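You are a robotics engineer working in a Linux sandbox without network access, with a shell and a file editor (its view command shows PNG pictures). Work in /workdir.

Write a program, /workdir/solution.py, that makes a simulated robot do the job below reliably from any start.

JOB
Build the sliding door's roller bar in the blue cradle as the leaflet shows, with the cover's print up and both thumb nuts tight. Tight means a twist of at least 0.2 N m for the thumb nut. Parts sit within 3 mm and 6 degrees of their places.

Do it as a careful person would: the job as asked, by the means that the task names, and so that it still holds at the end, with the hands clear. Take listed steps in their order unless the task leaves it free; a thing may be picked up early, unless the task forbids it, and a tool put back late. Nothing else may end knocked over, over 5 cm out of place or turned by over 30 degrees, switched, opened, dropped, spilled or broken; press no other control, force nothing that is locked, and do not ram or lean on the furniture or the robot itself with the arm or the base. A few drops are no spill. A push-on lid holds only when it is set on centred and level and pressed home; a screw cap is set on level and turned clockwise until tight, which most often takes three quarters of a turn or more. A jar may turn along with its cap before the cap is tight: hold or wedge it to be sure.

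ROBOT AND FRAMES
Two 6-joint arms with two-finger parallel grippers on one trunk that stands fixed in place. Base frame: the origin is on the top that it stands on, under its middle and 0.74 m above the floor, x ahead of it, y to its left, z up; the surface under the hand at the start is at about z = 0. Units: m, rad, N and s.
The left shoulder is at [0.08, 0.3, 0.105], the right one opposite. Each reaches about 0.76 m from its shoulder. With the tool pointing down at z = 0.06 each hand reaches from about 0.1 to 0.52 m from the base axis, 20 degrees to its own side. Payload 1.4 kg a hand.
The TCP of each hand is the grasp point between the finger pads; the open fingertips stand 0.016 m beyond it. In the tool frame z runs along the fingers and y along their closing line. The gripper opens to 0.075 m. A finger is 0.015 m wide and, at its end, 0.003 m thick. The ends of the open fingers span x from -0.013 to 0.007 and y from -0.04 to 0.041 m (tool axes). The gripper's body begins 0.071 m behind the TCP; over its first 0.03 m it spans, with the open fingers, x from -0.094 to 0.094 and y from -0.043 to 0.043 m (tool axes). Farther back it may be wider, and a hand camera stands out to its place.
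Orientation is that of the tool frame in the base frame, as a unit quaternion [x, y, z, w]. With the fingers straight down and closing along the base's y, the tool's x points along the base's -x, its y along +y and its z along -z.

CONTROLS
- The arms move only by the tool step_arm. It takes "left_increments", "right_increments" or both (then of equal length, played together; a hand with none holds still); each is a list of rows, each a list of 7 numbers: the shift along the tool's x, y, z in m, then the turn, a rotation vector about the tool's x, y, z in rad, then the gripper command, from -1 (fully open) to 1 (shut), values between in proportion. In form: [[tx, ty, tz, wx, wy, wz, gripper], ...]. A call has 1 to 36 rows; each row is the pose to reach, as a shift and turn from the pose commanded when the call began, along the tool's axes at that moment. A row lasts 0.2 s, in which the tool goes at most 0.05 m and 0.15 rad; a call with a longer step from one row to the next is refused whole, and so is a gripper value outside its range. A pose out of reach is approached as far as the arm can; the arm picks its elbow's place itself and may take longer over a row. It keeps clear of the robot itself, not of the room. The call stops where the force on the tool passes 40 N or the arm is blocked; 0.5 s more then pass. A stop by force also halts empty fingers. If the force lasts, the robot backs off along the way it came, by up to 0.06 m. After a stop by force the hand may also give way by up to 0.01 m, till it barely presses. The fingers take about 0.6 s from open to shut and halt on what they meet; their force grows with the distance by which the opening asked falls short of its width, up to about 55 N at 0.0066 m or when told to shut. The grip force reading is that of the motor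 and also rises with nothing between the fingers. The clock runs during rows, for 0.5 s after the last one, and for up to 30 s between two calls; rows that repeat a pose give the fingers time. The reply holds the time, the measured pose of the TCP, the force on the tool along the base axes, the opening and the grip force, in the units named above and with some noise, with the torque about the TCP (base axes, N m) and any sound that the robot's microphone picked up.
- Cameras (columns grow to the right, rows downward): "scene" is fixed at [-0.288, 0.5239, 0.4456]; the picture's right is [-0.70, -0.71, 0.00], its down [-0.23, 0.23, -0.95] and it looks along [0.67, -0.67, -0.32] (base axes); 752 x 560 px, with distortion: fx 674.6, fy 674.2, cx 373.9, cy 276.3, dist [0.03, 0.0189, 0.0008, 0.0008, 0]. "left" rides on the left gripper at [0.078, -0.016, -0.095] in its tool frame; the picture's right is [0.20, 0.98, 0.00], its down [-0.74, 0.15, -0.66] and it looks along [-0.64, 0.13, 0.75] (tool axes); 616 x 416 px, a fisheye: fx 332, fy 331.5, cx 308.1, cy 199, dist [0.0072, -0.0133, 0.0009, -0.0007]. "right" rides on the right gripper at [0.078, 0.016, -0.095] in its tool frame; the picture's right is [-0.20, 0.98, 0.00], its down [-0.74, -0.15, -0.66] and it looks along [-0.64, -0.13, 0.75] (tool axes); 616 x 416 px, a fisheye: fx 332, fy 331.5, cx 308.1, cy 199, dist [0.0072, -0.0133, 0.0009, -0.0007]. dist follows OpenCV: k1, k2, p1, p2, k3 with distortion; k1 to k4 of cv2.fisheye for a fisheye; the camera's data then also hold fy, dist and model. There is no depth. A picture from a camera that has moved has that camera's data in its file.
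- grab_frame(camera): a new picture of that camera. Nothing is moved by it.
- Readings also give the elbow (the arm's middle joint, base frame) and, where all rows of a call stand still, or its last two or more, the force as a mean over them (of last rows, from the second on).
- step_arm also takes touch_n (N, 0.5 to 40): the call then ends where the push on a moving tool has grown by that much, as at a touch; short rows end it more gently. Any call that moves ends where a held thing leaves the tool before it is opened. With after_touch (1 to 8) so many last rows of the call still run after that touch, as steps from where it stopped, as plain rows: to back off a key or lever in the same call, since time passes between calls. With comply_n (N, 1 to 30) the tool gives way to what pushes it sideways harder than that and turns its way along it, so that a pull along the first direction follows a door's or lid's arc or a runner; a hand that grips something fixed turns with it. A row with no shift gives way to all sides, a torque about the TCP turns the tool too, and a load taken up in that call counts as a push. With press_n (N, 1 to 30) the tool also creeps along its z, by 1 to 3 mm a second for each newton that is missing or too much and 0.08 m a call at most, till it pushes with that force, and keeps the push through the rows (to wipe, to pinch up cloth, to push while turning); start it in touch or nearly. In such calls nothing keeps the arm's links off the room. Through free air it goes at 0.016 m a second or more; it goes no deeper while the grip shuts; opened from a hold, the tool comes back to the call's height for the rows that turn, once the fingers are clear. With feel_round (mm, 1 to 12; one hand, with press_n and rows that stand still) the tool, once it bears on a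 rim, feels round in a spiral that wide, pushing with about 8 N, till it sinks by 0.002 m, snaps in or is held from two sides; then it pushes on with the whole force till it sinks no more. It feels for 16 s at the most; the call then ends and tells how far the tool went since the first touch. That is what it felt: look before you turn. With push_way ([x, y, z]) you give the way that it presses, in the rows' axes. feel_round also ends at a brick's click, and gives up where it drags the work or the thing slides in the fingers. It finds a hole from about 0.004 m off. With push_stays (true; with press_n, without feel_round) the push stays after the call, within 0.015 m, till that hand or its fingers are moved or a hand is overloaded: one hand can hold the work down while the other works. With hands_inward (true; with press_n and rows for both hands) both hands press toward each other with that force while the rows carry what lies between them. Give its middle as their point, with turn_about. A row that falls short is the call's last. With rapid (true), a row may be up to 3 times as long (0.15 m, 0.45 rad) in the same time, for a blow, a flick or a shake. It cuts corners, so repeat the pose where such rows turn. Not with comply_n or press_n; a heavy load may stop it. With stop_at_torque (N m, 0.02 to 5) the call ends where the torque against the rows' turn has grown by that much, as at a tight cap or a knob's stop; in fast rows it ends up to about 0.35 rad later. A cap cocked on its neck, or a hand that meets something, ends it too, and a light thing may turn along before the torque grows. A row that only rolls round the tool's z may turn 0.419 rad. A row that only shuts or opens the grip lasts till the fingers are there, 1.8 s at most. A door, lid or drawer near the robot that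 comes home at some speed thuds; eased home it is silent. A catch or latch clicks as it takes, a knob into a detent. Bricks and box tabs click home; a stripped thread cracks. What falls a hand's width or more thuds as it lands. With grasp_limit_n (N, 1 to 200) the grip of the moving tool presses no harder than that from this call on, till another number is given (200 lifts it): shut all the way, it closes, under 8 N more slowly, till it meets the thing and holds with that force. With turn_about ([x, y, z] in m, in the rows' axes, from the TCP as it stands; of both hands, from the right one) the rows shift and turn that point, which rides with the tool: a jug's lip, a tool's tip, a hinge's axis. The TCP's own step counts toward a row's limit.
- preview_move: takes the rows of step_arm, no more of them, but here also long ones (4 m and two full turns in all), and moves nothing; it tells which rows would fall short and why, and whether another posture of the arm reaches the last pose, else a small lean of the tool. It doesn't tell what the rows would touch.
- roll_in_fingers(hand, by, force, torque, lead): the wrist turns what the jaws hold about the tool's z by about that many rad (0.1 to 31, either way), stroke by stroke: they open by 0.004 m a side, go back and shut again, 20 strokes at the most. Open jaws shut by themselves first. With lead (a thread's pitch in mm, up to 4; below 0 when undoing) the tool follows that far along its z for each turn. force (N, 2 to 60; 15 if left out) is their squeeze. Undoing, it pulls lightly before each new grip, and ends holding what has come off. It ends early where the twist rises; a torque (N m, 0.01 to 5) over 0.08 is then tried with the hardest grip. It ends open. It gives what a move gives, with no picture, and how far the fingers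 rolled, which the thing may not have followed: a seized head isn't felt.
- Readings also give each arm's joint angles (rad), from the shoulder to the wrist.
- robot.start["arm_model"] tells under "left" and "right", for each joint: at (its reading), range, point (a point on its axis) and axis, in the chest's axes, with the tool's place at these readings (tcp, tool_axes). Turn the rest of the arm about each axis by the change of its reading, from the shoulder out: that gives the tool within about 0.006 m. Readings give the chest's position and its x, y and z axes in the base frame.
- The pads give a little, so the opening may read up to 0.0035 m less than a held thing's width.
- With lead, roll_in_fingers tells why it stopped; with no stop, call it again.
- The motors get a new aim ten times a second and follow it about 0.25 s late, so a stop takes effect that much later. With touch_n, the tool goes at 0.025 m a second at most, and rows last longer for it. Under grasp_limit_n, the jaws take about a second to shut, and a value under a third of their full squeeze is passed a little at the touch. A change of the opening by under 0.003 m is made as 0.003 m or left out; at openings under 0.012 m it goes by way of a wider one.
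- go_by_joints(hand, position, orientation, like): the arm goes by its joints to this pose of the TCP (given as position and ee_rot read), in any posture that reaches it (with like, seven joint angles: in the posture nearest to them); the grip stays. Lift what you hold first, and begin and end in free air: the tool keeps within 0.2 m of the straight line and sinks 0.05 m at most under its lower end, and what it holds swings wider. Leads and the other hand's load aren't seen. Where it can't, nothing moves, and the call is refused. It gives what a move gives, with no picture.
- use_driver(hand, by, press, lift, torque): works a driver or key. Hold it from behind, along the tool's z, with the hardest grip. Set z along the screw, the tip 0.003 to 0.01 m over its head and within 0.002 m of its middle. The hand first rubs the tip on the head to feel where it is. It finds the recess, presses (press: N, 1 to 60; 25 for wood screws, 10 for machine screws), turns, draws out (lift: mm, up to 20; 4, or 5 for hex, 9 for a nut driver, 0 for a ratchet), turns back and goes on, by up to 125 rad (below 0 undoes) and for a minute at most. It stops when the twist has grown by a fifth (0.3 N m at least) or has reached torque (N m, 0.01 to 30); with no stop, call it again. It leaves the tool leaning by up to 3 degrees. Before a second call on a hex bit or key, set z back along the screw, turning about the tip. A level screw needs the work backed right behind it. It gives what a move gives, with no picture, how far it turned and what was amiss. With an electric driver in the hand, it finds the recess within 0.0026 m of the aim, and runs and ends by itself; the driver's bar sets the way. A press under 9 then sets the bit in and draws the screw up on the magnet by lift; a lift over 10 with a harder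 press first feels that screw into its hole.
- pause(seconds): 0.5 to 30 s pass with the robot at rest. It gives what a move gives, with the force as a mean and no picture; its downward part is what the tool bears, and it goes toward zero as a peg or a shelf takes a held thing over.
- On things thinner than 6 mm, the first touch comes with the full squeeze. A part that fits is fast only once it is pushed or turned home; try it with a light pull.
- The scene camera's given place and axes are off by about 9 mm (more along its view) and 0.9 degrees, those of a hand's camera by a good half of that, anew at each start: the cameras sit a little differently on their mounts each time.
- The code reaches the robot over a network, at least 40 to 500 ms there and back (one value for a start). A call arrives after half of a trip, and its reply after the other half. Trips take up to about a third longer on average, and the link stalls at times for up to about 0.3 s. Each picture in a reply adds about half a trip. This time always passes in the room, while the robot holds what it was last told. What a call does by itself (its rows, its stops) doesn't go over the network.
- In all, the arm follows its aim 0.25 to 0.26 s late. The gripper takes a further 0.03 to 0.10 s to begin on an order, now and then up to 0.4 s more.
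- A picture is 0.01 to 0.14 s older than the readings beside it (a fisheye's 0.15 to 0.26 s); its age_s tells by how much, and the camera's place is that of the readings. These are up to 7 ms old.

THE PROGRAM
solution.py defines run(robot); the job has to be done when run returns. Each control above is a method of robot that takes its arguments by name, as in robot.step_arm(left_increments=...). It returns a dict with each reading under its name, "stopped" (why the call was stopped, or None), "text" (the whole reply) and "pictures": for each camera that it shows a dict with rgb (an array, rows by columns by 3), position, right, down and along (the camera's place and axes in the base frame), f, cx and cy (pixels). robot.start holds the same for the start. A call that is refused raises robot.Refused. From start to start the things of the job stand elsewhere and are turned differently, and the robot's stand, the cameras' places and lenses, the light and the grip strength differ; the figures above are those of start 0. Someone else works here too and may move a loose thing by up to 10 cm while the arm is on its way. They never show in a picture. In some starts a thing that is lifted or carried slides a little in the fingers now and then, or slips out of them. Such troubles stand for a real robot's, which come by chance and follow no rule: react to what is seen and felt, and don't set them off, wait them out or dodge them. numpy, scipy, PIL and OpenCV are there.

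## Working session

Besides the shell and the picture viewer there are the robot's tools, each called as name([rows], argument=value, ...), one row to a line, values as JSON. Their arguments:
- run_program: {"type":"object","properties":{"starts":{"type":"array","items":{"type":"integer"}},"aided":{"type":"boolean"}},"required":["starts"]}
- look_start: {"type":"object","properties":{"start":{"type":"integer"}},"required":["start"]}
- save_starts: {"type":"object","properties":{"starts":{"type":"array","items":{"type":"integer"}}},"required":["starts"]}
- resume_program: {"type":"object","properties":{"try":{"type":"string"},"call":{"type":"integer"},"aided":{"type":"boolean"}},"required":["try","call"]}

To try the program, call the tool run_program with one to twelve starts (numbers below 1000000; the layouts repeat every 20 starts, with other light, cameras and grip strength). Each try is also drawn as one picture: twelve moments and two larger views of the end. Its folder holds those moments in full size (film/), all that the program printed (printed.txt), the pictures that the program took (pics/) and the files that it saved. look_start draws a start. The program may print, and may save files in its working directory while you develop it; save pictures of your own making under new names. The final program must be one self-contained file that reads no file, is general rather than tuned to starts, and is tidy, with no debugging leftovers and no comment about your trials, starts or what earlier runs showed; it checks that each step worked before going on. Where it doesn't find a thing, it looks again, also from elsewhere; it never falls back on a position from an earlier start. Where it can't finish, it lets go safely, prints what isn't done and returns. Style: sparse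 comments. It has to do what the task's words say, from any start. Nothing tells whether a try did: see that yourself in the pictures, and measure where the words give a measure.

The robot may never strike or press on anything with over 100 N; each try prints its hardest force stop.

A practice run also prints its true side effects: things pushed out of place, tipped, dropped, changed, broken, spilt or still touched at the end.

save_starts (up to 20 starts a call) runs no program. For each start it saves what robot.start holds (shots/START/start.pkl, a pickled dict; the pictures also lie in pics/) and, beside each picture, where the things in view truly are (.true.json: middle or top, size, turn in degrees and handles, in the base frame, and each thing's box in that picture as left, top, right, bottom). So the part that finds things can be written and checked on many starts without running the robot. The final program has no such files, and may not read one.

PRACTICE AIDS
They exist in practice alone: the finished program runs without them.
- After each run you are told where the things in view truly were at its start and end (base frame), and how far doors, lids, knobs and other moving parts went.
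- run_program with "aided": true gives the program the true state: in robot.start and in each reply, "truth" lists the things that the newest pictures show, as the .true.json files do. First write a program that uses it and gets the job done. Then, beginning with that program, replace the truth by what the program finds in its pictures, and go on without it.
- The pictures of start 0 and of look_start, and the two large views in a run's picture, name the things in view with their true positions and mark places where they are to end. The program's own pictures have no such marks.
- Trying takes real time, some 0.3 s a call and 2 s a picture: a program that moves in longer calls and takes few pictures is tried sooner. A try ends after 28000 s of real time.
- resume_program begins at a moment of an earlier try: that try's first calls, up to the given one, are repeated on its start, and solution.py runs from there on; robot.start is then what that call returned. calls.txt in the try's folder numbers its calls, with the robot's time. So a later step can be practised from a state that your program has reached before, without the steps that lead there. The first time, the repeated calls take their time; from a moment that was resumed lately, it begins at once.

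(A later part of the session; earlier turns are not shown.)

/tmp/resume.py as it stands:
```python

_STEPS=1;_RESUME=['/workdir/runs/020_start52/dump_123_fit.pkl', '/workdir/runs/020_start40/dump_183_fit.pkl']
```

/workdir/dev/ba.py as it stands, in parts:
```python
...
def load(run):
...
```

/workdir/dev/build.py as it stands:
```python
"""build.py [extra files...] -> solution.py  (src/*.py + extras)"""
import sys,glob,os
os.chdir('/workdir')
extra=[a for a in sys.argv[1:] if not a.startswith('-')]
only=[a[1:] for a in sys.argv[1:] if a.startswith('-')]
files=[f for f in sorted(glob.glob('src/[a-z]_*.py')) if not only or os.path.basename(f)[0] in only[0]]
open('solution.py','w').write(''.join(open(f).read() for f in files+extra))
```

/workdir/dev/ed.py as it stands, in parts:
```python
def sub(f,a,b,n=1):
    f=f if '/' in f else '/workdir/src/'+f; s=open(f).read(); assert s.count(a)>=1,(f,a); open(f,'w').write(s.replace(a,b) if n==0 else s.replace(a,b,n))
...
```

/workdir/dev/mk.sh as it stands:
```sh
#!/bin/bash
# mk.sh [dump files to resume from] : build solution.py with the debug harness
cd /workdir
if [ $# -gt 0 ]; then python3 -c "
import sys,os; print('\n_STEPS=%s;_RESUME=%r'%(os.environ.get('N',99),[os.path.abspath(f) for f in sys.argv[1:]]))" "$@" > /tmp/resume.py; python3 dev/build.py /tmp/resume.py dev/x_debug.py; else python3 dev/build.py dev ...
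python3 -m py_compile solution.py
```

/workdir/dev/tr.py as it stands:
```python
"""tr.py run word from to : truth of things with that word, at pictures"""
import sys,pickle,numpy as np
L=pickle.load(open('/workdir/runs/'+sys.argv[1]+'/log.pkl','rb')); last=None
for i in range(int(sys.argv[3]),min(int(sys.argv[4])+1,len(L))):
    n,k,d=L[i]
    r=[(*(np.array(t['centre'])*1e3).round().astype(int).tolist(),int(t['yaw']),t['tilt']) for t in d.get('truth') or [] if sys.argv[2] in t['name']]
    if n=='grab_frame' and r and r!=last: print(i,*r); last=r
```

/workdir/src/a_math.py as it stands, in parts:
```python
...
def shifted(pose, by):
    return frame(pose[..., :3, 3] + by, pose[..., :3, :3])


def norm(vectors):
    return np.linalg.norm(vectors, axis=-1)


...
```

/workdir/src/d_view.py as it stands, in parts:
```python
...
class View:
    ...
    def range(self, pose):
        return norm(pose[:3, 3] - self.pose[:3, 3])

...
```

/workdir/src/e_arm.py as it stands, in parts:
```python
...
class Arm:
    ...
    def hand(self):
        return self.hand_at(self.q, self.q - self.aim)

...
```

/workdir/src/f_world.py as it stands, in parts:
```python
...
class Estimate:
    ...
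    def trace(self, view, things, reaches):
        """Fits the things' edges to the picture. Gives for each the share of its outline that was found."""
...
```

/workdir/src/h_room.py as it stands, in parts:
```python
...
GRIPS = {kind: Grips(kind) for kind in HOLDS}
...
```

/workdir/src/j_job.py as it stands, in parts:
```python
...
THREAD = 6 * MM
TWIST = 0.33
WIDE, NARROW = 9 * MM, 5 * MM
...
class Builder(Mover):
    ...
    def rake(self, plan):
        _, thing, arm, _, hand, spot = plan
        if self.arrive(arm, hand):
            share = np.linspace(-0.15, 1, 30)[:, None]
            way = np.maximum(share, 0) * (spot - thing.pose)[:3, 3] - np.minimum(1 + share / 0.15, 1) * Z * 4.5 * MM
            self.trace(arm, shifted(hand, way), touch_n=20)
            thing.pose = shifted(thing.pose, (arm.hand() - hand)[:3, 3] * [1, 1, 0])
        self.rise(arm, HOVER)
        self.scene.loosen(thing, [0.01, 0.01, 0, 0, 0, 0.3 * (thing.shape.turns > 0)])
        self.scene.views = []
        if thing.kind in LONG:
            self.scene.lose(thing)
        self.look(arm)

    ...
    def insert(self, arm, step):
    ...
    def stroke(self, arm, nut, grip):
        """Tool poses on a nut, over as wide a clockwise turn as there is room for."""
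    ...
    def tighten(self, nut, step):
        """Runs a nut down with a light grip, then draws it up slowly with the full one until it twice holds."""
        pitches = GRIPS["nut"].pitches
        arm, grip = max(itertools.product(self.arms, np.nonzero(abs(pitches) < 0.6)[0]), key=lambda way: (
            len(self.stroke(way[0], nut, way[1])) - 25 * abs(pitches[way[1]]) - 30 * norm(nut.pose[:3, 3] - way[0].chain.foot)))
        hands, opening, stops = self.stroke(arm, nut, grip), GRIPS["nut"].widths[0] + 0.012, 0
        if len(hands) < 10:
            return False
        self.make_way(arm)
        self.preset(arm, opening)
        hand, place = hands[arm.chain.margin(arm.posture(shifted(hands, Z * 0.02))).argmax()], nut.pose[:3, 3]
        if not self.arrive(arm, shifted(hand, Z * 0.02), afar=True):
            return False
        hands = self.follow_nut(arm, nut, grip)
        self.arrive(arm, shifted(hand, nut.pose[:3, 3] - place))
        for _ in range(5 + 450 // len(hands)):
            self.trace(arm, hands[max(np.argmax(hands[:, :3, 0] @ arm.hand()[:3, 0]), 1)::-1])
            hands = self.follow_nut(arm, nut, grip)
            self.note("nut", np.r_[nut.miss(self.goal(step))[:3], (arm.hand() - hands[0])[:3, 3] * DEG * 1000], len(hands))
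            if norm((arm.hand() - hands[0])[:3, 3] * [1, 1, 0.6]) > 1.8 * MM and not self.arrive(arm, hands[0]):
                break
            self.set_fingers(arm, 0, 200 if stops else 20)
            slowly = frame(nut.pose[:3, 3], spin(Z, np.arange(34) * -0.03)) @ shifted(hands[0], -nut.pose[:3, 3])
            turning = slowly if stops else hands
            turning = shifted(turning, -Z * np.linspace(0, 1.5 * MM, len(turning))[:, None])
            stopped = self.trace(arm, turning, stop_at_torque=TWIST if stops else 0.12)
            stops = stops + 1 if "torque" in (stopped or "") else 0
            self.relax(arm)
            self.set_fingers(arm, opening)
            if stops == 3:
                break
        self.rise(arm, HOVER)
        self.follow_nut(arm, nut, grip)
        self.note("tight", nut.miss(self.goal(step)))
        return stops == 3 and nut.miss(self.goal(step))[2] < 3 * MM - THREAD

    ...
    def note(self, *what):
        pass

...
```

```bash
cd /workdir; cat > dev/nut2.py <<'E'
import sys,pickle,numpy as np
from scipy.spatial.transform import Rotation as R
for run in sys.argv[1:]:
    L=pickle.load(open(run+'/log.pkl','rb')); out=[]; last=None
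    def nut(i,step,p):
        while 0<i<len(L) and L[i][0]!='grab_frame': i+=step
        if not 0<i<len(L): return np.nan
        n=[t for t in L[i][2].get('truth') or [] if 'nut' in t['name'] and np.hypot(*(np.array(t['centre'])-p)[:2])<0.03]
        return n[0]['yaw'] if n else np.nan
    for i,(n,k,d) in enumerate(L):
        if 'stop_at_torque' in k:
            s='left' if 'left_increments' in k else 'right'; p=np.array(d[s+'_position'])
            if last is not None and np.linalg.norm(p-last)>0.05: out.append('\n      ')
            last=p
            yaw=lambda d:np.degrees(np.arctan2(*R.from_quat(d[s+'_ee_rot']).as_matrix()[1::-1,0]))
            h=(yaw(L[i-1][2])-yaw(d)+20)%360-20; t=(nut(i,-1,p)-nut(i,1,p)+20)%360-20
            if d['stopped'] or k['stop_at_torque']>0.2 or abs(h-t)>15: out.append('%s%s h%.0f n%.0f T%.2f|'%('F' if k['stop_at_torque']>0.2 else 'l','!' if d['stopped'] else '',h,t,d[s+'_ft_torque'][2]))
    print(run[-2:],'   ',' '.join(out))
E
python3 dev/nut2.py runs/028_start* runs/027_start{48,51,54,56,59}
```

```text
60     l! h115 nnan T-0.17| F! h17 nnan T-0.06| F h56 nnan T0.17| l! h3 nnan T-0.06| F! h2 nnan T0.05| F! h1 nnan T0.04| 
       l! h111 n108 T-0.18| F! h16 n15 T-0.03| F! h26 n15 T0.03|
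61     l! h115 nnan T-0.10| F! h21 nnan T-0.06| F! h14 nnan T0.08| 
       l h0 n228 T0.07| l h0 n229 T0.03| l h0 n229 T0.02| l h1 n229 T0.07| l h0 n228 T0.10| l h0 n228 T0.07| l h0 n230 T0.06| l h1 n228 T0.06| l h0 n228 T0.05| l! h104 n104 T-0.14| F! h22 n16 T0.02| F h53 n20 T0.60| l! h13 n0 T-0.22| F! h12 n0 T0.09| F! h13 n1 T0.01|
63     l! h134 n117 T-0.28| F! h2 n2 T-0.04| F! h2 n2 T-0.10| 
       l! h107 n103 T-0.12| F h53 n30 T0.59| l! h5 n-1 T-0.19| F! h2 n1 T0.04| F! h1 n0 T-0.04|
64     l! h115 nnan T-0.19| F! h25 nnan T-0.14| F! h6 nnan T0.00| 
       l! h34 n30 T-0.26| F h56 n28 T0.24| l! h3 n0 T-0.11| F! h3 n0 T0.03| F! h5 n1 T0.07|
66     l! h113 n111 T-0.16| F! h44 nnan T-0.01| F! h11 nnan T0.02| 
       l h0 n226 T0.07| l! h120 n110 T-0.19| F! h26 n22 T-0.13| F! h28 n2 T0.07|
67     l! h114 nnan T-0.08| F! h15 nnan T0.06| F! h20 nnan T0.05| 
       l! h114 n106 T-0.19| F! h17 n17 T0.04| F! h13 n1 T0.05|
69     l! h133 n116 T-0.23| F! h24 n10 T0.02| F! h7 n7 T0.05| 
       l! h116 n107 T-0.18| F h55 n29 T0.28| l! h2 n0 T-0.08| F! h1 n1 T-0.02| F h56 n5 T0.20| l! h3 n0 T-0.14| F! h2 n0 T-0.01| F! h2 n0 T-0.07|
75     l! h107 n107 T-0.11| F! h32 n22 T0.00| F! h2 n0 T0.04| 
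       l! h130 n113 T-0.24| F h54 n31 T0.46| l! h12 n0 T-0.15| F! h10 n0 T0.08| F h53 n4 T0.58| l! h14 n0 T-0.14| F! h52 n4 T0.14| F! h1 n1 T-0.08|
77     l! h8 n9 T-0.09| F! h17 n15 T0.02| F h55 n12 T0.18| l! h2 n-1 T-0.04| F! h3 n1 T0.06| F h55 n5 T0.19| l! h4 n0 T-0.22| F h54 n3 T0.33| l! h8 n0 T-0.17| F h54 n4 T0.43|
78     l h1 n230 T0.05| l h0 n224 T0.08| l h0 n231 T0.05| l h0 n227 T0.04| l! h115 n107 T-0.14| F! h18 n17 T0.02| F! h16 n2 T0.02| 
       l h0 n229 T0.11| l! h119 n112 T-0.15| F! h12 n12 T0.06| F h55 n16 T0.32| l! h7 n0 T-0.13| F! h5 n1 T0.00| F! h35 n4 T0.06|
48     l! h122 nnan T-0.20| F! h14 nnan T0.05| F! h18 nnan T0.08| 
       l! h120 n111 T-0.22| F! h11 n11 T0.01| F h55 n16 T0.28| l! h3 n-1 T-0.09| F! h1 n1 T0.01| F! h1 n0 T0.08|
51     l! h113 n110 T-0.17| F! h42 n29 T0.03| F! h11 n1 T0.07| 
       l h0 n229 T0.05| l! h129 n111 T-0.24| F! h24 n14 T0.04| F! h5 n4 T0.03|
54     l! h114 nnan T-0.19| F! h12 nnan T-0.03| F! h20 nnan T0.01| 
       l h1 n230 T0.05| l! h124 n109 T-0.21| F! h26 n18 T-0.07| F! h2 n2 T-0.02|
56     l! h137 nnan T-0.20| F! h25 nnan T0.04| F h54 nnan T0.50| l! h15 nnan T-0.15| F! h19 nnan T0.02| F! h2 nnan T-0.06| 
       l! h131 n121 T-0.22| F! h29 n17 T0.03| F! h12 n10 T-0.09|
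59     l! h119 nnan T-0.17| F! h18 nnan T0.05| F! h1 nnan T-0.01| 
       l! h10 n9 T-0.17| F h53 n31 T0.63| l! h6 n0 T-0.30| F h52 n5 T0.65| l! h4 n0 T-0.25| F h48 n2 T0.27| l! h4 n0 T-0.14| F! h1 n0 T0.05| F! h2 n0 T-0.17|
```

```bash
cd /workdir; cat > dev/odd.sh <<'E'
#!/bin/bash
# odd.sh runs... : unusual events
for r in "$@"; do echo "== $r: $(grep -c '\] grasp' $r/log.txt) grasps $(grep -c '\] set_down' $r/log.txt) relays $(grep -c '\] rake' $r/log.txt) rakes $(grep -c '^ *down' $r/log.txt) downs $(grep -c '^ *pressed' $r/log.txt) pressed"
grep -n "False\|put_aside\|REFUSED\|leant\|blocked\|sound\|reach\|Trace\|None width\|refound" $r/log.txt | python3 -c "
import sys,re
for l in sys.stdin:
    l=re.sub(r' +',' ',l.rstrip())
    if 'refound' in l:
        v=[float(x) for x in re.findall(r'-?\d+\.?\d*',l.split('refound')[1])]
        if max(map(abs,v[:3]))<2 and max(map(abs,v[3:6]))<5 and v[6]>0.65: continue
    print('  ',l[:${W:-140}])
" | head -${N:-10}; done
E
chmod +x dev/odd.sh; dev/odd.sh runs/028_start*
```

```text
== runs/028_start60: 17 grasps 0 relays 0 rakes 17 downs 0 pressed
   26: refound [ 0.6 0.1 -0.4 0.8 0.2 -0.1] 0.556
== runs/028_start61: 20 grasps 3 relays 5 rakes 17 downs 0 pressed
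   9: #44 step_arm {} F [0.7, 5.6, -3.5] T -0.01 w 0.075 | left hand out of reach, approached as far as the arm can: row 12 (row 12: the arm wo
   10: travel L [1.57, 0.43, 1.15, 1.07, 1.57, 0.0] -> False
   192: refound [ 2.2 0.3 -0.8 0.1 -2.1 -0. ] 1
== runs/028_start63: 19 grasps 2 relays 0 rakes 17 downs 0 pressed
== runs/028_start64: 21 grasps 4 relays 0 rakes 18 downs 0 pressed
   16: refound [-0.7 -0.2 -2.2 0. 0.8 0.2] 0.809
   23: refound [-0.3 0.1 2.6 -0.6 0.3 0. ] 1
   385: refound [ 4.7 0.1 5.5 0. -0.1 0.6] 1
== runs/028_start66: 22 grasps 4 relays 0 rakes 17 downs 0 pressed
   487: arrive R T[ 338 -329 96] afar=True -> False miss [-2.5 -0.2 15.9 -0.1 -0.8 -0.2]
   488: -> False
== runs/028_start67: 22 grasps 5 relays 0 rakes 17 downs 0 pressed
   340: #330 step_arm {} F [0.1, 4.6, -0.7] T 0.02 w 0.0571 | left hand out of reach, approached as far as the arm can: row 1 (row 1: the arm w
   341: arrive L T[ -4 -162 54] afar=True -> False miss [34.1 4.2 14. -3.1 1.1 -3.3]
== runs/028_start69: 20 grasps 3 relays 0 rakes 17 downs 0 pressed
== runs/028_start75: 18 grasps 1 relays 1 rakes 17 downs 0 pressed
   317: #318 step_arm {} F [1.6, 0.8, 0.9] T -0.01 w 0.0 | left hand out of reach, approached as far as the arm can: row 17 (row 17: the arm wo
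   318: arrive L T[106 229 41] afar=True -> False miss [ 5.2 -9.6 24. 2.9 0.1 -0.4]
== runs/028_start77: 19 grasps 2 relays 1 rakes 16 downs 0 pressed
   395: -> False
   523: -> False
   524: -> False
== runs/028_start78: 20 grasps 3 relays 0 rakes 18 downs 0 pressed
```

```bash
cd /workdir; sed -n 478,505p runs/028_start66/log.txt | cut -c1-170; echo; sed -n 384,410p runs/028_start77/log.txt | cut -c1-170; echo; grep -n "rake\|plan bush\|plan plate" runs/028_start61/log.txt | cut -c1-150 | head -30
```

```text
  plan nut@[75 12] -> (1.2 nut[ 388 -373    0] R 5 T[ 389 -373   20] None) pitch 0 lean 0 width 26
  arrive R T[ 389 -373   55] afar=True -> True miss [ 0.3  0.2  1.5  0.2 -0.1  0. ]
  look R -> {nut:0.93 cover:0.40 cradle:1.00} #511 jump [ 0.1 -0.8 -0.2  0.2 -0.1  0.6]
  plan nut@[75 12] -> (1.01 nut[ 388 -373    0] R 5 T[ 389 -373   20] None) pitch 0 lean 0 width 26
  [1235 #511] grasp (1.01 nut[ 388 -373    0] R 5 T[ 389 -373   20] None)
    arrive R T[ 389 -373   20] 0.018 -> True miss [ 0.1 -0.4  0.5 -0.2 -0.1 -0.1]
    -> nut(held) width 25.2
  [1244 #515] insert R nut@[75 12]
    #516 step_arm {} F [-0.1, -0.7, 0.2] T 0.02 w 0.0 | stopped in row 12 (right hand): the held thing left the tool; the commanded pose is now the measured one
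    arrive R T[ 338 -329   96] afar=True -> False miss [-2.5 -0.2 15.9 -0.1 -0.8 -0.2]
    -> False 
  travel R [0.17, -0.2, 1.73, 1.35, 1.57, -0.0] -> True 
  look R -> {cover:0.98 plate:0.60 cradle:0.63} #519 jump [ 0.4 -0.   0.2  0.   0.1 -0.5] new ['nut[ 389 -389    0]']
  plan nut@[75 12] -> (3.91 nut[ 389 -389    0] R 5 T[ 390 -389   21] None) pitch 0 lean 0 width 26
  arrive R T[ 390 -389   56] afar=True -> True miss [-0.1  0.3  0.5 -0.  -0.2 -0. ]
  look R -> {nut:0.97 cradle:0.96 cover:0.57} #522 jump [-0.4  0.2  0.1 -0.1 -0.1  0.4]
  plan nut@[75 12] -> (2.32 nut[ 388 -389    0] R 5 T[ 389 -389   21] None) pitch 0 lean 0 width 26
  [1258 #522] grasp (2.32 nut[ 388 -389    0] R 5 T[ 389 -389   21] None)
    arrive R T[ 389 -389   21] 0.018 -> True miss [ 0.2 -0.5 -0.3  0.   0.1 -0.1]
    -> nut(held) width 25.8
  [1266 #526] insert R nut@[75 12]
    arrive R T[ 338 -329   96] afar=True -> True miss [ 0.4 -0.4 -1.9 -0.  -0.   0.4]
    look R -> {nut:0.91 cover:0.79 plate:0.51} #528 jump [ 0.1  0.6 -0.  -0.1  0.  -0.5] slid [-0.2  0.1  0.1 -0.1 -0.4 -0. ]
    arrive R T[ 338 -329   83] -> True miss [-0.   0.2 -0.1  0.3 -0.1 -0.2]
    look R -> {nut:0.82 cover:0.75 plate:0.49} #530 jump [-0.2 -0.3  0.   0.  -0.   0.1] slid [ 0.   0.  -0.1  0.   0.1 -0. ]
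    hover [ 0.1 -0.2  8.9 -0.4  0.1  0. ]
    down [ 0.4  0.1  0.  -0.1 -0.1 -0. ]
    look R -> {nut:0.87 cover:0.76 plate:0.57} #533 jump [-0.   0.2 -0.1 -0.  -0.  -0. ] slid [-0.   0.  -0.  -0.  -0.4  0. ]

  plan cover@[0 0] -> (5.65 cover[349 -39  14] L 20 T[347 -39  28] None) pitch 10 lean 0 width 46
  arrive L T[347 -39  63] afar=True -> True miss [-0.2 -1.2  0.7 -0.1 -0.2  0.1]
  look L -> {cover:1.00 buffer:1.00 wheel:1.00} #359 jump [-0.9  0.5  0.4 -0.1 -0.1  0. ]
  plan cover@[0 0] -> (5.94 cover[348 -39  14] L 20 T[347 -39  28] None) pitch 10 lean 0 width 46
  [844 #359] grasp (5.94 cover[348 -39  14] L 20 T[347 -39  28] None)
    arrive L T[347 -39  28] 0.018 -> True miss [ 0.3  2.  -0.  -0.   0.1 -0.2]
    arrive L T[347 -39  28] 0.018 -> True miss [ 0.3 -0.3 -1.   0.2 -0.2  0.3]
    #364 step_arm {} F [-0.4, 0.5, -3.0] T 0.05 w 0.0 | stopped in row 8 (left hand): the held thing left the tool; the commanded pose is now the measured one
    -> cover(held) width 0.0
  [857 #364] insert L cover@[0 0]
    arrive L T[422 152  89] afar=True -> True miss [-0.2  1.2 -1.2 -0.1  0.2 -0.3]
    -> False 
  travel L [0.87, -0.2, 1.73, 1.35, 1.57, -0.0] -> True 
  look L -> {plate:0.81 buffer:0.81 wheel:1.00} #368 jump [-0.4 -0.5 -0.   0.1 -0.1 -0.1]
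  travel L [0.52, 0.43, 1.15, 1.07, 1.57, -0.0] -> True 
  look L -> {plate:1.00 cradle:1.00 wheel:1.00} #370 jump [ 0.3  0.1  0.  -0.1  0.1  0.1]
  travel L [1.22, -0.21, 1.96, 1.44, 1.57, -0.0] -> True 
  look L -> {wheel:0.98 plate:0.72 cradle:1.00} #372 jump [ 0.1 -0.4  0.1  0.1  0.   0.1]
  plan cover@[0 0] -> (5.71 cover[348 -40  13] L 20 T[347 -40  27] None) pitch 10 lean -1 width 46
  arrive L T[347 -40  62] afar=True -> True miss [0.6 0.7 4.5 0.5 0.1 0. ]
  look L -> {cover:1.00 buffer:0.98 wheel:1.00} #374 jump [-0.7 -0.1  0.  -0.  -0.2 -0.1]
  plan cover@[0 0] -> (5.52 cover[348 -39  14] L 20 T[347 -39  28] None) pitch 10 lean -1 width 46
  [888 #374] grasp (5.52 cover[348 -39  14] L 20 T[347 -39  28] None)
    arrive L T[347 -39  28] 0.018 -> True miss [-0.7 -0.6 -1.3  0.  -0.   0.1]
    -> cover(held) width 45.4
  [897 #378] insert L cover@[0 0]
    arrive L T[422 152  88] afar=True -> True miss [ 0.3  0.7 -3.4 -0.5  0.1 -0.2]

19:  plan plate@[0 0] -> (12 plate[587 541  15] L 29 T[581 542  38] T[325 350   0]) pitch 33 lean -5 width 16
35:  plan plate@[0 0] -> (12.1 plate[589 542  15] L 29 T[583 543  38] T[325 350   0]) pitch 33 lean -5 width 16
47:  plan plate@[0 0] -> (12.1 plate[589 543  15] L 29 T[583 544  37] T[300 300   0]) pitch 33 lean -5 width 16
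59:  plan plate@[0 0] -> (12.1 plate[589 543  15] L 29 T[583 544  38] T[300 300   0]) pitch 33 lean -5 width 16
69:  plan plate@[0 0] -> (12.2 plate[591 545  14] L 30 T[585 545  36] T[325 325   0]) pitch 37 lean -4 width 16
77:  plan plate@[0 0] -> (12 plate[591 544  15] L 29 T[585 545  38] T[325 325   0]) pitch 33 lean -5 width 16
93:  plan plate@[0 0] -> (12.1 plate[591 545  15] L 30 T[584 546  37] T[325 325   0]) pitch 38 lean -5 width 16
97:  plan plate@[0 0] -> (12.2 plate[597 543  17] L 30 T[590 544  39] T[300 300   0]) pitch 38 lean -5 width 16
108:  plan plate@[0 0] -> (4.29 plate[298 300   0] L 13 T[299 300  22] None) pitch 0 lean 0 width 4
111:  plan plate@[0 0] -> (4.06 plate[298 300   0] L 13 T[299 300  22] None) pitch 0 lean 0 width 4
132:  plan bush@[-105  -10] -> (1.52 bush[519 393   0] L 6 T[517 393  23] None) pitch 10 lean 0 width 14
136:  plan bush@[-105  -10] -> (1.4 bush[524 394   0] L 6 T[522 394  23] None) pitch 10 lean 0 width 14
155:  plan bush@[-45 -10] -> (1.23 bush[243 354   0] L 5 T[243 354  22] None) pitch 0 lean 0 width 14
158:  plan bush@[-45 -10] -> (1.19 bush[243 353   0] L 5 T[243 353  22] None) pitch 0 lean 0 width 14
176:  plan bush@[ 45 -10] -> (3.05 bush[547 490   0] L 7 T[545 490  23] None) pitch 18 lean 0 width 14
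179:  plan bush@[ 45 -10] -> (7.27 bush[561 489   0] L 8 T[557 488  23] None) pitch 25 lean 0 width 14
182:  plan bush@[ 45 -10] -> (5.75 bush[557 491   0] L 8 T[553 491  23] None) pitch 25 lean 0 width 14
204:  plan bush@[105 -10] -> (15.9 bush[771 191   0] L -1 T[779 192  21] T[661 191   0]) pitch 0 lean -58
207:  plan bush@[105 -10] -> (19.5 bush[784 190   0] L -12 T[794 187  20] T[750 199   0]) pitch 0 lean 63
210:  plan bush@[105 -10] -> (19.3 bush[785 190   0] L -12 T[794 187  20] T[751 199   0]) pitch 0 lean 63
211:  [575 #222] rake (19.3 bush[785 190   0] L -12 T[794 187  20] T[751 199   0])
215:  plan bush@[105 -10] -> (16 bush[770 195   0] L -1 T[778 196  21] T[660 195   0]) pitch 0 lean -58
219:  plan bush@[105 -10] -> (15.6 bush[777 192   0] L -1 T[784 192  21] T[667 192   0]) pitch 0 lean -58
220:  [605 #229] rake (15.6 bush[777 192   0] L -1 T[784 192  21] T[667 192   0])
224:  plan bush@[105 -10] -> (5.81 bush[668 191   0] L 11 T[662 193  22] T[400 275   0]) pitch 41 lean 0 width 14
228:  plan bush@[105 -10] -> (14.6 bush[753 192   0] L -12 T[761 190  21] T[647 220   0]) pitch 0 lean -58
231:  plan bush@[105 -10] -> (14.8 bush[764 190   0] L -12 T[772 189  21] T[658 219   0]) pitch 0 lean -58
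235:  plan bush@[105 -10] -> (15 bush[767 189   0] L -1 T[775 190  21] T[657 189   0]) pitch 0 lean -58
236:  [648 #241] rake (15 bush[767 189   0] L -1 T[775 190  21] T[657 189   0])
240:  plan bush@[105 -10] -> (6.91 bush[657 189   0] L 11 T[653 193  22] T[400 275   0]) pitch 41 lean 0 width 14
```

```bash
cd /workdir; sed -n '19,36p;88,107p;211,228p' runs/028_start61/log.txt | sed 's/  */ /g' | cut -c1-200; python3 dev/tr.py runs/028_start61 bush 215 290 | cut -c1-160 | head -30
```

```text
 plan plate@[0 0] -> (12 plate[587 541 15] L 29 T[581 542 38] T[325 350 0]) pitch 33 lean -5 width 16
 arrive L T[581 542 73] afar=True -> True miss [-1.4 -0.9 -4.9 0.1 0.8 -0.2]
 look L -> {plate:0.15 bush:0.11} #55 jump [-0.2 -0.1 0.4 0. -0.1 -0. ] gone ['bush[547 570 0]']
 refind plate[587 541 15] -> 0.437 
 travel L [-0.17, 0.43, 1.15, 1.07, 1.57, 0.0] -> True 
 look L -> {bush:1.00 spacer:1.00 bush:0.95} #57 jump [ 0.5 0.2 0.2 -0.1 0.1 -0. ] new ['bush[547 570 0]']
 travel L [0.17, -0.2, 1.73, 1.35, 1.57, 0.0] -> True 
 look L -> {cradle:1.00 bush:1.00 guide:1.00} #59 jump [-0.1 0. -0.4 -0. -0.1 0. ]
 travel L [1.22, -0.2, 1.73, 1.35, 1.57, 0.0] -> True 
 look L -> {wheel:1.00 nut:1.00 cradle:1.00} #61 jump [ 0.2 -0.6 0.4 0.2 0.1 0.1]
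 travel L [1.57, -0.2, 1.73, 1.35, 1.57, 0.0] -> True 
 look L -> {nut:1.00 wheel:1.00 cover:0.98} #63 jump [ 0.2 0.3 -0. -0.1 0.1 -0.1]
 travel L [0.87, 0.43, 1.15, 1.07, 1.57, 0.0] -> True 
 look L -> {cover:0.97 cradle:1.00 wheel:1.00} #65 jump [-0.7 -0.1 1.1 -0. -0.1 -0. ] new ['bush[766 188 0]'] gone ['bush[767 190 0]']
 travel L [0.17, 0.2, 1.26, 1.29, 1.57, 0.0] -> True 
 look L -> {cradle:1.00 guide:1.00 buffer:1.00} #67 jump [ 0.3 0.4 -0.5 -0.1 0. -0. ] new ['bush[767 189 0]'] gone ['bush[766 188 0]']
 plan plate@[0 0] -> (12.1 plate[589 542 15] L 29 T[583 543 38] T[325 350 0]) pitch 33 lean -5 width 16
 arrive L T[583 543 73] afar=True -> True miss [-0.1 0.2 -2.5 0.1 0.3 -0. ]
 look L -> {nut:1.00 wheel:1.00 cover:0.97} #116 jump [ 0.5 -0. 0.1 0. 0.1 -0.1]
 travel L [1.22, 0.43, 1.15, 1.07, 1.57, 0.0] -> True 
 look L -> {cover:0.99 wheel:1.00} #118 jump [-0.8 0.1 0.4 -0.1 -0.2 0.1]
 travel L [0.17, 0.43, 1.15, 1.07, 1.57, 0.0] -> True 
 look L -> {cradle:1.00 buffer:1.00 spacer:1.00} #120 jump [ 0.5 -0. -0.3 0. 0.1 -0. ]
 plan plate@[0 0] -> (12.1 plate[591 545 15] L 30 T[584 546 37] T[325 325 0]) pitch 38 lean -5 width 16
 arrive L T[584 546 72] afar=True -> True miss [ 0.2 0.2 1.3 -0.1 -0.2 -0.1]
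 look L -> {plate:0.23} #123 jump [-0.1 0.1 -0.1 -0. -0. -0. ]
 refind plate[591 545 15] -> 0.973 
 plan plate@[0 0] -> (12.2 plate[597 543 17] L 30 T[590 544 39] T[300 300 0]) pitch 38 lean -5 width 16
 [333 #123] grasp (12.2 plate[597 543 17] L 30 T[590 544 39] T[300 300 0])
 arrive L T[590 544 39] 0.018 -> True miss [-0.3 0.7 5.9 -0.2 -0.5 -0. ]
 arrive L T[590 544 39] 0.018 -> True miss [-0.3 -0.3 -1.2 0.2 0. 0.1]
 -> plate(held) width 15.4
 [347 #128] set_down L T[300 300 0]
 arrive L T[295 303 42] afar=True -> True miss [-5.3 0.9 -4.7 0.8 2.1 -0.9]
 look L -> {plate:0.92 bush:0.52 cradle:0.94} #131 jump [ 0.4 -0. 0.5 -0.1 -0. 0.1] slid [ 0.8 -0. 0.1 -0.2 -0.3 -0.2] new ['bush[545 490 0]', 'buffer[596 532 0]'] gone ['spacer[592 345 0]', 'spacer[4
 #132 step_arm {'touch_n': 8} F [0.6, 0.7, 1.4] T 0.02 w 0.0154 | stopped in row 13 (left hand): the force on the tool changed by as much as was asked; the commanded pose now lies on the row's line, a
 look L -> {plate:0.95 cradle:0.99 guide:1.00} #138 jump [ 0. 0.2 0.6 -0. -0.1 0.1] new ['bush[545 490 0]', 'spacer[445 431 0]'] gone ['bush[545 490 0]']
 -> None 
 [575 #222] rake (19.3 bush[785 190 0] L -12 T[794 187 20] T[751 199 0])
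 arrive L T[794 187 20] -> True miss [-0.6 0.2 1.9 0.1 0. -0.3]
 look L -> {bush:0.97} #226 jump [ 0.1 0.9 -0.2 -0.1 0. 0. ]
 -> None 
 plan bush@[105 -10] -> (16 bush[770 195 0] L -1 T[778 196 21] T[660 195 0]) pitch 0 lean -58
 arrive L T[778 196 37] afar=True -> True miss [ 0.8 0.5 -1.5 -0.1 -0.2 0.2]
 look L -> {bush:0.19} #229 jump [-0.7 0.7 0.3 -0.1 -0.1 -0. ]
 refind bush[772 192 0] arr [0.0, 0.0, 0.0, 0.0, 0.0, 0.0] -> 0.917 
 plan bush@[105 -10] -> (15.6 bush[777 192 0] L -1 T[784 192 21] T[667 192 0]) pitch 0 lean -58
 [605 #229] rake (15.6 bush[777 192 0] L -1 T[784 192 21] T[667 192 0])
 arrive L T[784 192 21] -> True miss [-0. -0.2 -0.8 0.3 -0.1 -0.2]
 look L -> {bush:1.00} #233 jump [ 0.5 -0.2 -0.1 0. 0.1 0. ] new ['bush[753 192 0]']
 -> None 
 plan bush@[105 -10] -> (5.81 bush[668 191 0] L 11 T[662 193 22] T[400 275 0]) pitch 41 lean 0 width 14
 arrive L T[662 193 57] afar=True -> True miss [ 0.3 -0.5 3.2 0.1 0. 0.2]
 look L -> {bush:1.00} #236 jump [ 1. 0. 0.4 -0. 0.2 -0. ] new ['wheel[ 906 -201 0]']
 refind bush[668 191 0] arr [0.0, 0.0, 0.0, 0.0, 0.0, 0.0] -> 0 
 plan bush@[105 -10] -> (14.6 bush[753 192 0] L -12 T[761 190 21] T[647 220 0]) pitch 0 lean -58Traceback (most recent call last):
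  File "/workdir/dev/tr.py", line 3, in <module>
    L=pickle.load(open('/workdir/runs/'+sys.argv[1]+'/log.pkl','rb')); last=None
                  ~~~~^^^^^^^^^^^^^^^^^^^^^^^^^^^^^^^^^^^^^^^^^^^^^^
FileNotFoundError: [Errno 2] No such file or directory: '/workdir/runs/runs/028_start61/log.pkl'
```

```bash
cd /workdir; python3 - <<'E'
import pickle,numpy as np
np.set_printoptions(precision=1,suppress=True,linewidth=200)
L=pickle.load(open('runs/028_start61/log.pkl','rb'))
for i in range(215,285):
    n,k,d=L[i]
    if n=='grab_frame':
        print(i,'   ',[(np.array(t['centre'])*1e3,t['tilt']) for t in d.get('truth') or [] if 'bush' in t['name'] and t['centre'][0]>0.55])
    elif 'touch_n' in k: print(i,len(k['left_increments']),np.array(L[i-1][2]['left_position'])*1e3,'->',np.array(d['left_position'])*1e3,d['left_wrist_force'],(d['stopped'] or '')[:40])
E
sed -n '240,275p' runs/028_start61/log.txt | sed 's/  */ /g' | cut -c1-150 | grep -v arrive;  sed -n '36,87p' runs/028_start61/log.txt | grep "refind\|{plate" | cut -c1-120
```

```text
216     [(array([786., 188.,   8.]), 0)]
219     [(array([786., 188.,   8.]), 0)]
222     [(array([786., 188.,   8.]), 0)]
224 32 [796.4 179.1  49.9] -> [766.1 192.3  54.1] [8.4, -2.7, -0.8] 
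226     [(array([779., 190.,   8.]), 0)]
229     [(array([779., 190.,   8.]), 0)]
231 32 [787.6 184.3  46.1] -> [679.6 183.9  49. ] [5.6, -0.6, -0.7] 
233     [(array([767., 189.,   8.]), 0)]
236     [(array([767., 189.,   8.]), 0)]
239     [(array([767., 189.,   8.]), 0)]
241     [(array([767., 189.,   8.]), 0)]
243 32 [777.7 182.4  46.5] -> [668.7 181.7  48.1] [6.0, -1.2, -1.6] 
245     [(array([752., 189.,   8.]), 0)]
248     [(array([752., 189.,   8.]), 0)]
251     [(array([752., 189.,   8.]), 0)]
254     [(array([752., 189.,   8.]), 0)]
256 32 [762.1 181.4  45.1] -> [651.6 180.4  46. ] [5.8, -0.9, -1.3] 
258     [(array([742., 187.,   8.]), 0)]
261     [(array([742., 187.,   8.]), 0)]
264     [(array([742., 187.,   8.]), 0)]
266 31 [749.8 179.6  45.2] -> [641.1 180.   41.4] [5.5, -0.8, -1.7] 
268     [(array([720., 187.,   8.]), 0)]
271     [(array([720., 187.,   8.]), 0)]
273     [(array([720., 187.,   8.]), 0)]
280     []
 plan bush@[105 -10] -> (6.91 bush[657 189 0] L 11 T[653 193 22] T[400 275 0]) pitch 41 lean 0 width 14
 look L -> {bush:0.72} #248 jump [ 1.2 -0.6 0.6 0.1 0.2 -0.1]
 refind bush[657 189 0] arr [0.0, 0.0, 0.0, 0.0, 0.0, 0.0] -> 0 
 plan bush@[105 -10] -> (14.4 bush[740 192 0] L -1 T[747 191 23] T[630 192 0]) pitch 0 lean 52
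 look L -> {bush:0.18} #251 jump [-0.5 0.2 -0. -0. -0.1 -0. ]
 refind bush[743 193 0] arr [0.0, 0.0, 0.0, 0.0, 0.0, 0.0] -> 1 
 plan bush@[105 -10] -> (14.5 bush[750 190 0] L -1 T[758 189 21] T[640 190 0]) pitch 0 lean 58
 look L -> {bush:1.00} #254 jump [ 0.2 0.6 -0.1 -0.1 0. -0. ]
 plan bush@[105 -10] -> (14.5 bush[749 190 0] L -1 T[757 189 21] T[639 190 0]) pitch 0 lean 58
 [694 #254] rake (14.5 bush[749 190 0] L -1 T[757 189 21] T[639 190 0])
 look L -> {bush:1.00} #258 jump [ 0.1 0.1 0. -0. 0. -0. ] new ['bush[728 193 0]']
 -> None 
 plan bush@[105 -10] -> (8.49 bush[639 190 0] L 9 T[635 192 23] T[375 250 0]) pitch 31 lean 0 width 14
 look L -> {bush:0.55} #261 jump [ 1.4 0.8 0.7 -0.1 0.3 -0.1] new ['bush[ 780 -191 0]']
 refind bush[639 190 0] arr [0.0, 0.0, 0.0, 0.0, 0.0, 0.0] -> 0.189 
 plan bush@[105 -10] -> (14.2 bush[732 190 0] L -1 T[739 190 23] T[622 190 0]) pitch 0 lean 52
 look L -> {bush:0.29} #264 jump [-1.5 1.2 -0.5 -0.2 -0.2 0. ]
 refind bush[734 191 0] arr [0.0, 0.0, 0.0, 0.0, 0.0, 0.0] -> 0.974 
 plan bush@[105 -10] -> (14.5 bush[738 189 0] L -1 T[746 189 21] T[628 189 0]) pitch 0 lean 58
 [734 #264] rake (14.5 bush[738 189 0] L -1 T[746 189 21] T[628 189 0])
 look L -> {bush:1.00} #268 jump [ 0.3 0.1 0.1 -0. 0. -0. ] new ['bush[707 192 0]']
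 -> None 
 plan bush@[105 -10] -> (8.56 bush[629 189 0] L 9 T[624 191 23] T[375 250 0]) pitch 31 lean 0 width 14
 look L -> {bush:1.00} #271 jump [ 1. 0.4 0.4 -0.1 0.2 0. ]
 refind bush[629 189 0] arr [0.0, 0.0, 0.0, 0.0, 0.0, 0.0] -> 0.243 
 plan bush@[105 -10] -> (7.21 bush[709 190 0] L 13 T[702 192 21] T[400 425 0]) pitch 49 lean 0 width 14
 look L -> {bush:0.97} #273 jump [-0.5 -0.1 -0.2 0. -0.1 0. ]
  look L -> {plate:0.14 bush:0.03} #70 jump [-0.1 -0.2  0.   0.1 -0.   0. ] gone ['bush[548 570   0]']
  refind  plate[589 542  15]   -> 0.422 
  look L -> {plate:0.12} #81 jump [ 0.1  0.3 -0.2 -0.   0.  -0.1]
  refind  plate[589 543  15]   -> 0.456 
  look L -> {plate:0.17} #92 jump [ 0.2  0.2 -0.1 -0.   0.  -0. ]
  refind  plate[589 543  15]   -> 0.536 
  look L -> {plate:0.15} #101 jump [-0.2 -0.4  0.   0.  -0.   0. ]
  refind  plate[591 545  14]   -> 0.46 
  look L -> {plate:0.12} #108 jump [-0.  -0.2  0.2  0.  -0.   0. ]
  refind  plate[591 544  15]   -> 0.302 Traceback (most recent call last):
  File "<stdin>", line 8, in <module>
KeyError: 'left_position'
```

```bash
cd /workdir; cat dev/ed.py; ls runs/028_start61/*fit.pkl | tr '\n' ' '; python3 - <<'E'
import sys; sys.path.insert(0,'dev')
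from ed import *
sub('j_job','TWIST = 0.33','SNUG, TWIST = 0.12, 0.42')
sub('j_job','''        """Runs a nut down with a light grip, then draws it up slowly with the full one until it twice holds."""''','''        """Runs a nut down with a light grip until it is snug, then draws it up twice, slowly, with the full one."""''')
sub('j_job','hands, opening, stops = self.stroke(arm, nut, grip), GRIPS["nut"].widths[0] + 0.012, 0','hands, opening, snug, pulls = self.stroke(arm, nut, grip), GRIPS["nut"].widths[0] + 0.012, False, 0')
sub('j_job','for _ in range(5 + 450 // len(hands)):','for _ in range(9 + 450 // len(hands)):')
sub('j_job','200 if stops else 20','200 if snug else 20')
sub('j_job','slowly if stops else hands','slowly if snug else hands')
sub('j_job','''TWIST if stops else 0.12)
            stops = stops + 1 if "torque" in (stopped or "") else 0
''','''TWIST if snug else SNUG)
            holds = "torque" in (stopped or "")
            snug, pulls = holds, pulls + 1 if snug else pulls * holds
''')
sub('j_job','if stops == 3:','if snug and pulls >= 2:')
sub('j_job','return stops == 3 and','return snug and pulls >= 2 and')
sub('j_job','''            self.trace(arm, shifted(hand, way), touch_n=20)
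''','''            for k in range(0, 29, 3):
                self.trace(arm, shifted(hand, way[k:k + 4]), touch_n=20)
                self.note("raked", np.r_[(arm.hand() - hand)[:3, 3] - way[k:k + 4][-1], 0, 0, 0], (arm.q - arm.aim) * 1e3, arm.force)
''')
E
grep -n "fit bush" runs/028_start61/log.txt
```

```text
def sub(f,a,b,n=1):
    f=f if '/' in f else '/workdir/src/'+f; s=open(f).read(); assert s.count(a)>=1,(f,a); open(f,'w').write(s.replace(a,b) if n==0 else s.replace(a,b,n))
def between(f,a,b,new):
    f=f if '/' in f else '/workdir/src/'+f; s=open(f).read(); i=s.index(a); j=s.index(b,i+1) if b else len(s); open(f,'w').write(s[:i]+new+s[j:])
runs/028_start61/dump_158_fit.pkl runs/028_start61/dump_176_fit.pkl runs/028_start61/dump_193_fit.pkl runs/028_start61/dump_216_fit.pkl runs/028_start61/dump_303_fit.pkl runs/028_start61/dump_325_fit.pkl runs/028_start61/dump_344_fit.pkl runs/028_start61/dump_361_fit.pkl runs/028_start61/dump_382_fit.pkl runs/028_start61/dump_401_fit.pkl runs/028_start61/dump_427_fit.pkl runs/028_start61/dump_445_fit.pkl runs/028_start61/dump_464_fit.pkl runs/028_start61/dump_498_fit.pkl runs/028_start61/dump_517_fit.pkl 131:[411 #158] fit bush@[-105  -10]
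154:[453 #176] fit bush@[-45 -10]
175:[493 #193] fit bush@[ 45 -10]
203:[551 #216] fit bush@[105 -10]Traceback (most recent call last):
  File "<stdin>", line 3, in <module>
  File "/workdir/dev/ed.py", line 2, in sub
    f=f if '/' in f else '/workdir/src/'+f; s=open(f).read(); assert s.count(a)>=1,(f,a); open(f,'w').write(s.replace(a,b) if n==0 else s.replace(a,b,n))
                                              ~~~~^^^
FileNotFoundError: [Errno 2] No such file or directory: '/workdir/src/j_job'
```

```bash
cd /workdir; sed -i "s#'/workdir/src/'+f;#'/workdir/src/'+f.replace('.py','')+'.py';#" dev/ed.py; python3 - <<'E'
import sys; sys.path.insert(0,'dev')
from ed import *
sub('j_job','TWIST = 0.33','SNUG, TWIST = 0.12, 0.42')
sub('j_job','''        """Runs a nut down with a light grip, then draws it up slowly with the full one until it twice holds."""''','''        """Runs a nut down with a light grip until it is snug, then draws it up twice, slowly, with the full one."""''')
sub('j_job','hands, opening, stops = self.stroke(arm, nut, grip), GRIPS["nut"].widths[0] + 0.012, 0','hands, opening, snug, pulls = self.stroke(arm, nut, grip), GRIPS["nut"].widths[0] + 0.012, False, 0')
sub('j_job','for _ in range(5 + 450 // len(hands)):','for _ in range(9 + 450 // len(hands)):')
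sub('j_job','200 if stops else 20','200 if snug else 20')
sub('j_job','slowly if stops else hands','slowly if snug else hands')
sub('j_job','''TWIST if stops else 0.12)
            stops = stops + 1 if "torque" in (stopped or "") else 0
''','''TWIST if snug else SNUG)
            holds = "torque" in (stopped or "")
            snug, pulls = holds, pulls + 1 if snug else pulls * holds
''')
sub('j_job','if stops == 3:','if snug and pulls >= 2:')
sub('j_job','return stops == 3 and','return snug and pulls >= 2 and')
sub('j_job','''            self.trace(arm, shifted(hand, way), touch_n=20)
''','''            for k in range(0, 29, 3):
                self.trace(arm, shifted(hand, way[k:k + 4]), touch_n=20)
                self.note("raked", np.r_[(arm.hand() - hand)[:3, 3] - way[k:k + 4][-1], 0, 0, 0], (arm.q - arm.aim) * 1e3, arm.force)
''')
E
N=1 dev/mk.sh runs/028_start61/dump_216_fit.pkl
```

```text
(no output)
```

resume_program(try="028_start61", call=216, aided=true)

```text
start 61: the program ran to its end; ended at 914 s after 136 calls; force stops 0; side effects: none; picture: runs/029_start61/film.png
truly, at the start (base frame, m): axle plate middle [0.604, 0.542, 0.033], turned -81.0 degrees; flanged bush middle [0.257, 0.352, 0.008], turned -125.0 degrees; grooved wheel middle [0.344, -0.188, 0.006], turned -52.0 degrees; flanged bush middle [0.532, 0.39, 0.008], turned -13.0 degrees; grooved wheel middle [0.183, 0.288, 0.006], turned 75.0 degrees; flanged bush middle [0.786, 0.188, 0.008], turned 46.0 degrees; grooved wheel middle [0.246, 0.113, 0.006], turned -101.0 degrees; flanged bush middle [0.566, 0.57, 0.008], turned -99.0 degrees; grooved wheel middle [0.104, -0.08, 0.006], turned 139.0 degrees; spacer sleeve middle [0.605, 0.342, 0.008],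 turned -123.0 degrees; end buffer middle [0.609, 0.529, 0.008], turned -55.0 degrees; spacer sleeve middle [0.459, 0.429, 0.008], turned -153.0 degrees; end buffer middle [0.49, 0.103, 0.008], turned -68.0 degrees; track guide middle [0.424, 0.328, 0.008], turned 50.0 degrees; cover plate middle [0.322, -0.104, 0.016], turned -133.0 degrees; thumb nut middle [0.189, -0.058, 0.007], turned 134.0 degrees
truly, at the end (base frame, m): axle plate middle [0.409, 0.156, 0.042], turned -135.0 degrees; flanged bush middle [0.434, 0.194, 0.036], turned -139.0 degrees; grooved wheel middle [0.344, -0.188, 0.006], turned -52.0 degrees; flanged bush middle [0.477, 0.237, 0.036], turned -29.0 degrees; grooved wheel middle [0.183, 0.288, 0.006], turned 75.0 degrees; flanged bush middle [0.328, 0.089, 0.036], turned 51.0 degrees; grooved wheel middle [0.246, 0.113, 0.006], turned -101.0 degrees; flanged bush middle [0.37, 0.131, 0.036], turned -94.0 degrees; grooved wheel middle [0.104, -0.08, 0.006], turned 139.0 degrees; spacer sleeve middle [0.605, 0.342, 0.008], turned -123.0 degrees; end buffer middle [0.609, 0.528, 0.008], turned -55.0 degrees; spacer sleeve middle [0.459, 0.429, 0.008], turned -153.0 degrees; end buffer middle [0.49, 0.103, 0.008], turned -68.0 degrees; track guide middle [0.424, 0.328, 0.008], turned 50.0 degrees; cover plate middle [0.322, -0.104, 0.016], turned -133.0 degrees; thumb nut middle [0.189, -0.058, 0.007], turned 134.0 degrees
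calls 136 pics 26 sim 914 cpu 30
```

```bash
cd /workdir; grep "rake\|plan" runs/029_start61/log.txt | sed 's/  */ /g' | cut -c1-130 | head -32;  python3 - <<'E'
import pickle,numpy as np
np.set_printoptions(precision=1,suppress=True,linewidth=200)
L=pickle.load(open('runs/029_start61/log.pkl','rb')); last=None
for i,(n,k,d) in enumerate(L):
    if n=='grab_frame':
        s=str([(np.array(t['centre'])*1e3,t['tilt']) for t in d.get('truth') or [] if 'bush' in t['name'] and t['centre'][0]>0.55])
        if s!=last: print(i,s)
        last=s
E
```

```text
 plan bush@[105 -10] -> (15.9 bush[771 191 0] L -1 T[779 192 21] T[661 191 0]) pitch 0 lean -58
 plan bush@[105 -10] -> (19.5 bush[784 190 0] L -12 T[794 186 20] T[750 199 0]) pitch 0 lean 63
 plan bush@[105 -10] -> (19.3 bush[785 190 0] L -12 T[795 187 20] T[751 199 0]) pitch 0 lean 63
 [575 #6] rake (19.3 bush[785 190 0] L -12 T[795 187 20] T[751 199 0])
 raked [0.7 0.8 2.8 0. 0. 0. ] [1.85, -35.24, -2.62, 3.93, 7.57, 5.62] [-0.8, -0.1, 1.7]
 raked [0.5 0.5 2.4 0. 0. 0. ] [6.89, 35.14, -17.35, 24.07, 10.84, -5.31] [9.6, -1.4, -2.2]
 raked [ 1.2 -0. 2.6 0. 0. 0. ] [7.26, 37.01, -16.67, 15.15, 10.7, 7.47] [9.1, -2.0, -2.2]
 raked [1.1 0.1 3.2 0. 0. 0. ] [7.25, 35.12, -16.55, 18.59, 11.22, -5.1] [8.6, -2.7, -1.6]
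 raked [0.8 1. 4. 0. 0. 0. ] [5.51, 30.71, -12.06, 20.06, 5.76, 9.98] [8.7, -2.7, -1.6]
 raked [2.1 0.3 3.8 0. 0. 0. ] [6.32, 36.18, -13.86, 6.39, 8.01, 7.11] [8.4, -2.5, -0.6]
 raked [ 2.3 -0.3 4.6 0. 0. 0. ] [6.5, 36.4, -20.49, 15.82, 6.44, -6.53] [8.0, -1.9, -0.9]
 raked [ 2.3 -0.4 4.8 0. 0. 0. ] [6.74, 35.73, -17.98, 11.74, 7.03, -6.23] [7.0, -2.1, -1.2]
 raked [ 2.1 -0.1 5.6 0. 0. 0. ] [6.47, 32.79, -15.07, 12.07, 7.08, -6.06] [7.7, -1.6, -1.7]
 raked [2.3 0.3 6. 0. 0. 0. ] [5.99, 32.71, -16.51, 13.42, 6.39, -5.96] [7.7, -2.0, -1.0]
 plan bush@[105 -10] -> (15.9 bush[768 195 0] L -1 T[776 196 21] T[658 195 0]) pitch 0 lean -58
 plan bush@[105 -10] -> (15.7 bush[774 192 0] L -1 T[782 193 21] T[664 192 0]) pitch 0 lean -58
 [615 #22] rake (15.7 bush[774 192 0] L -1 T[782 193 21] T[664 192 0])
 raked [ 1.6 -1. 2.1 0. 0. 0. ] [-6.33, -27.3, -21.42, 17.95, -11.16, -3.18] [1.8, 0.8, 2.6]
 raked [ 1.8 -1.1 2.8 0. 0. 0. ] [-5.29, 36.0, -23.13, 19.79, -5.64, -6.16] [8.2, -1.3, -0.3]
 raked [2.6 0.8 4.9 0. 0. 0. ] [-7.53, 32.19, -14.35, 5.36, -7.88, -5.57] [8.4, -1.6, -0.8]
 raked [3. 1.5 6.7 0. 0. 0. ] [-8.73, 30.3, -15.11, 4.9, -10.41, -7.2] [6.4, -1.5, -0.3]
 raked [ 2.1 -2.4 6.6 0. 0. 0. ] [-4.66, 30.44, -22.33, 19.27, -9.91, -7.8] [5.9, 0.0, 0.0]
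 raked [-0.1 -1.8 1.3 0. 0. 0. ] [-4.35, 32.18, -15.18, 22.52, -6.88, -9.59] [7.4, -0.1, -0.8]
 raked [ 0. -2.2 1.2 0. 0. 0. ] [-3.77, 32.88, -14.19, 18.58, -6.19, -9.36] [6.5, -0.8, -1.4]
 raked [ 0.2 -2.8 2.8 0. 0. 0. ] [-3.27, 30.98, -15.33, 20.47, -7.32, -4.21] [5.8, -0.4, -1.2]
 raked [1.6 0.1 2.5 0. 0. 0. ] [-7.07, 34.55, -17.11, 14.28, -10.44, -6.22] [5.9, 0.3, -1.7]
 raked [ 0.8 -0. 2.5 0. 0. 0. ] [-6.6, 31.86, -16.88, 21.46, -9.35, -7.65] [5.7, -1.0, -0.4]
 plan bush@[105 -10] -> (5.75 bush[665 192 0] L 10 T[660 193 22] T[400 275 0]) pitch 36 lean 0 width 14
 plan bush@[105 -10] -> (14.6 bush[752 193 0] L -12 T[760 191 21] T[646 221 0]) pitch 0 lean -58
 plan bush@[105 -10] -> (14.7 bush[762 191 0] L -12 T[770 189 21] T[656 219 0]) pitch 0 lean -58
 plan bush@[105 -10] -> (14.9 bush[764 190 0] L -12 T[772 188 21] T[658 218 0]) pitch 0 lean -58
 [668 #43] rake (14.9 bush[764 190 0] L -12 T[772 188 21] T[658 218 0])
3 [(array([786., 188.,   8.]), 0)]
19 [(array([777., 191.,   8.]), 0)]
35 [(array([765., 190.,   8.]), 0)]
56 [(array([751., 194.,   8.]), 0)]
77 [(array([736., 194.,   8.]), 0)]
97 [(array([706., 186.,   8.]), 0)]
110 []
```

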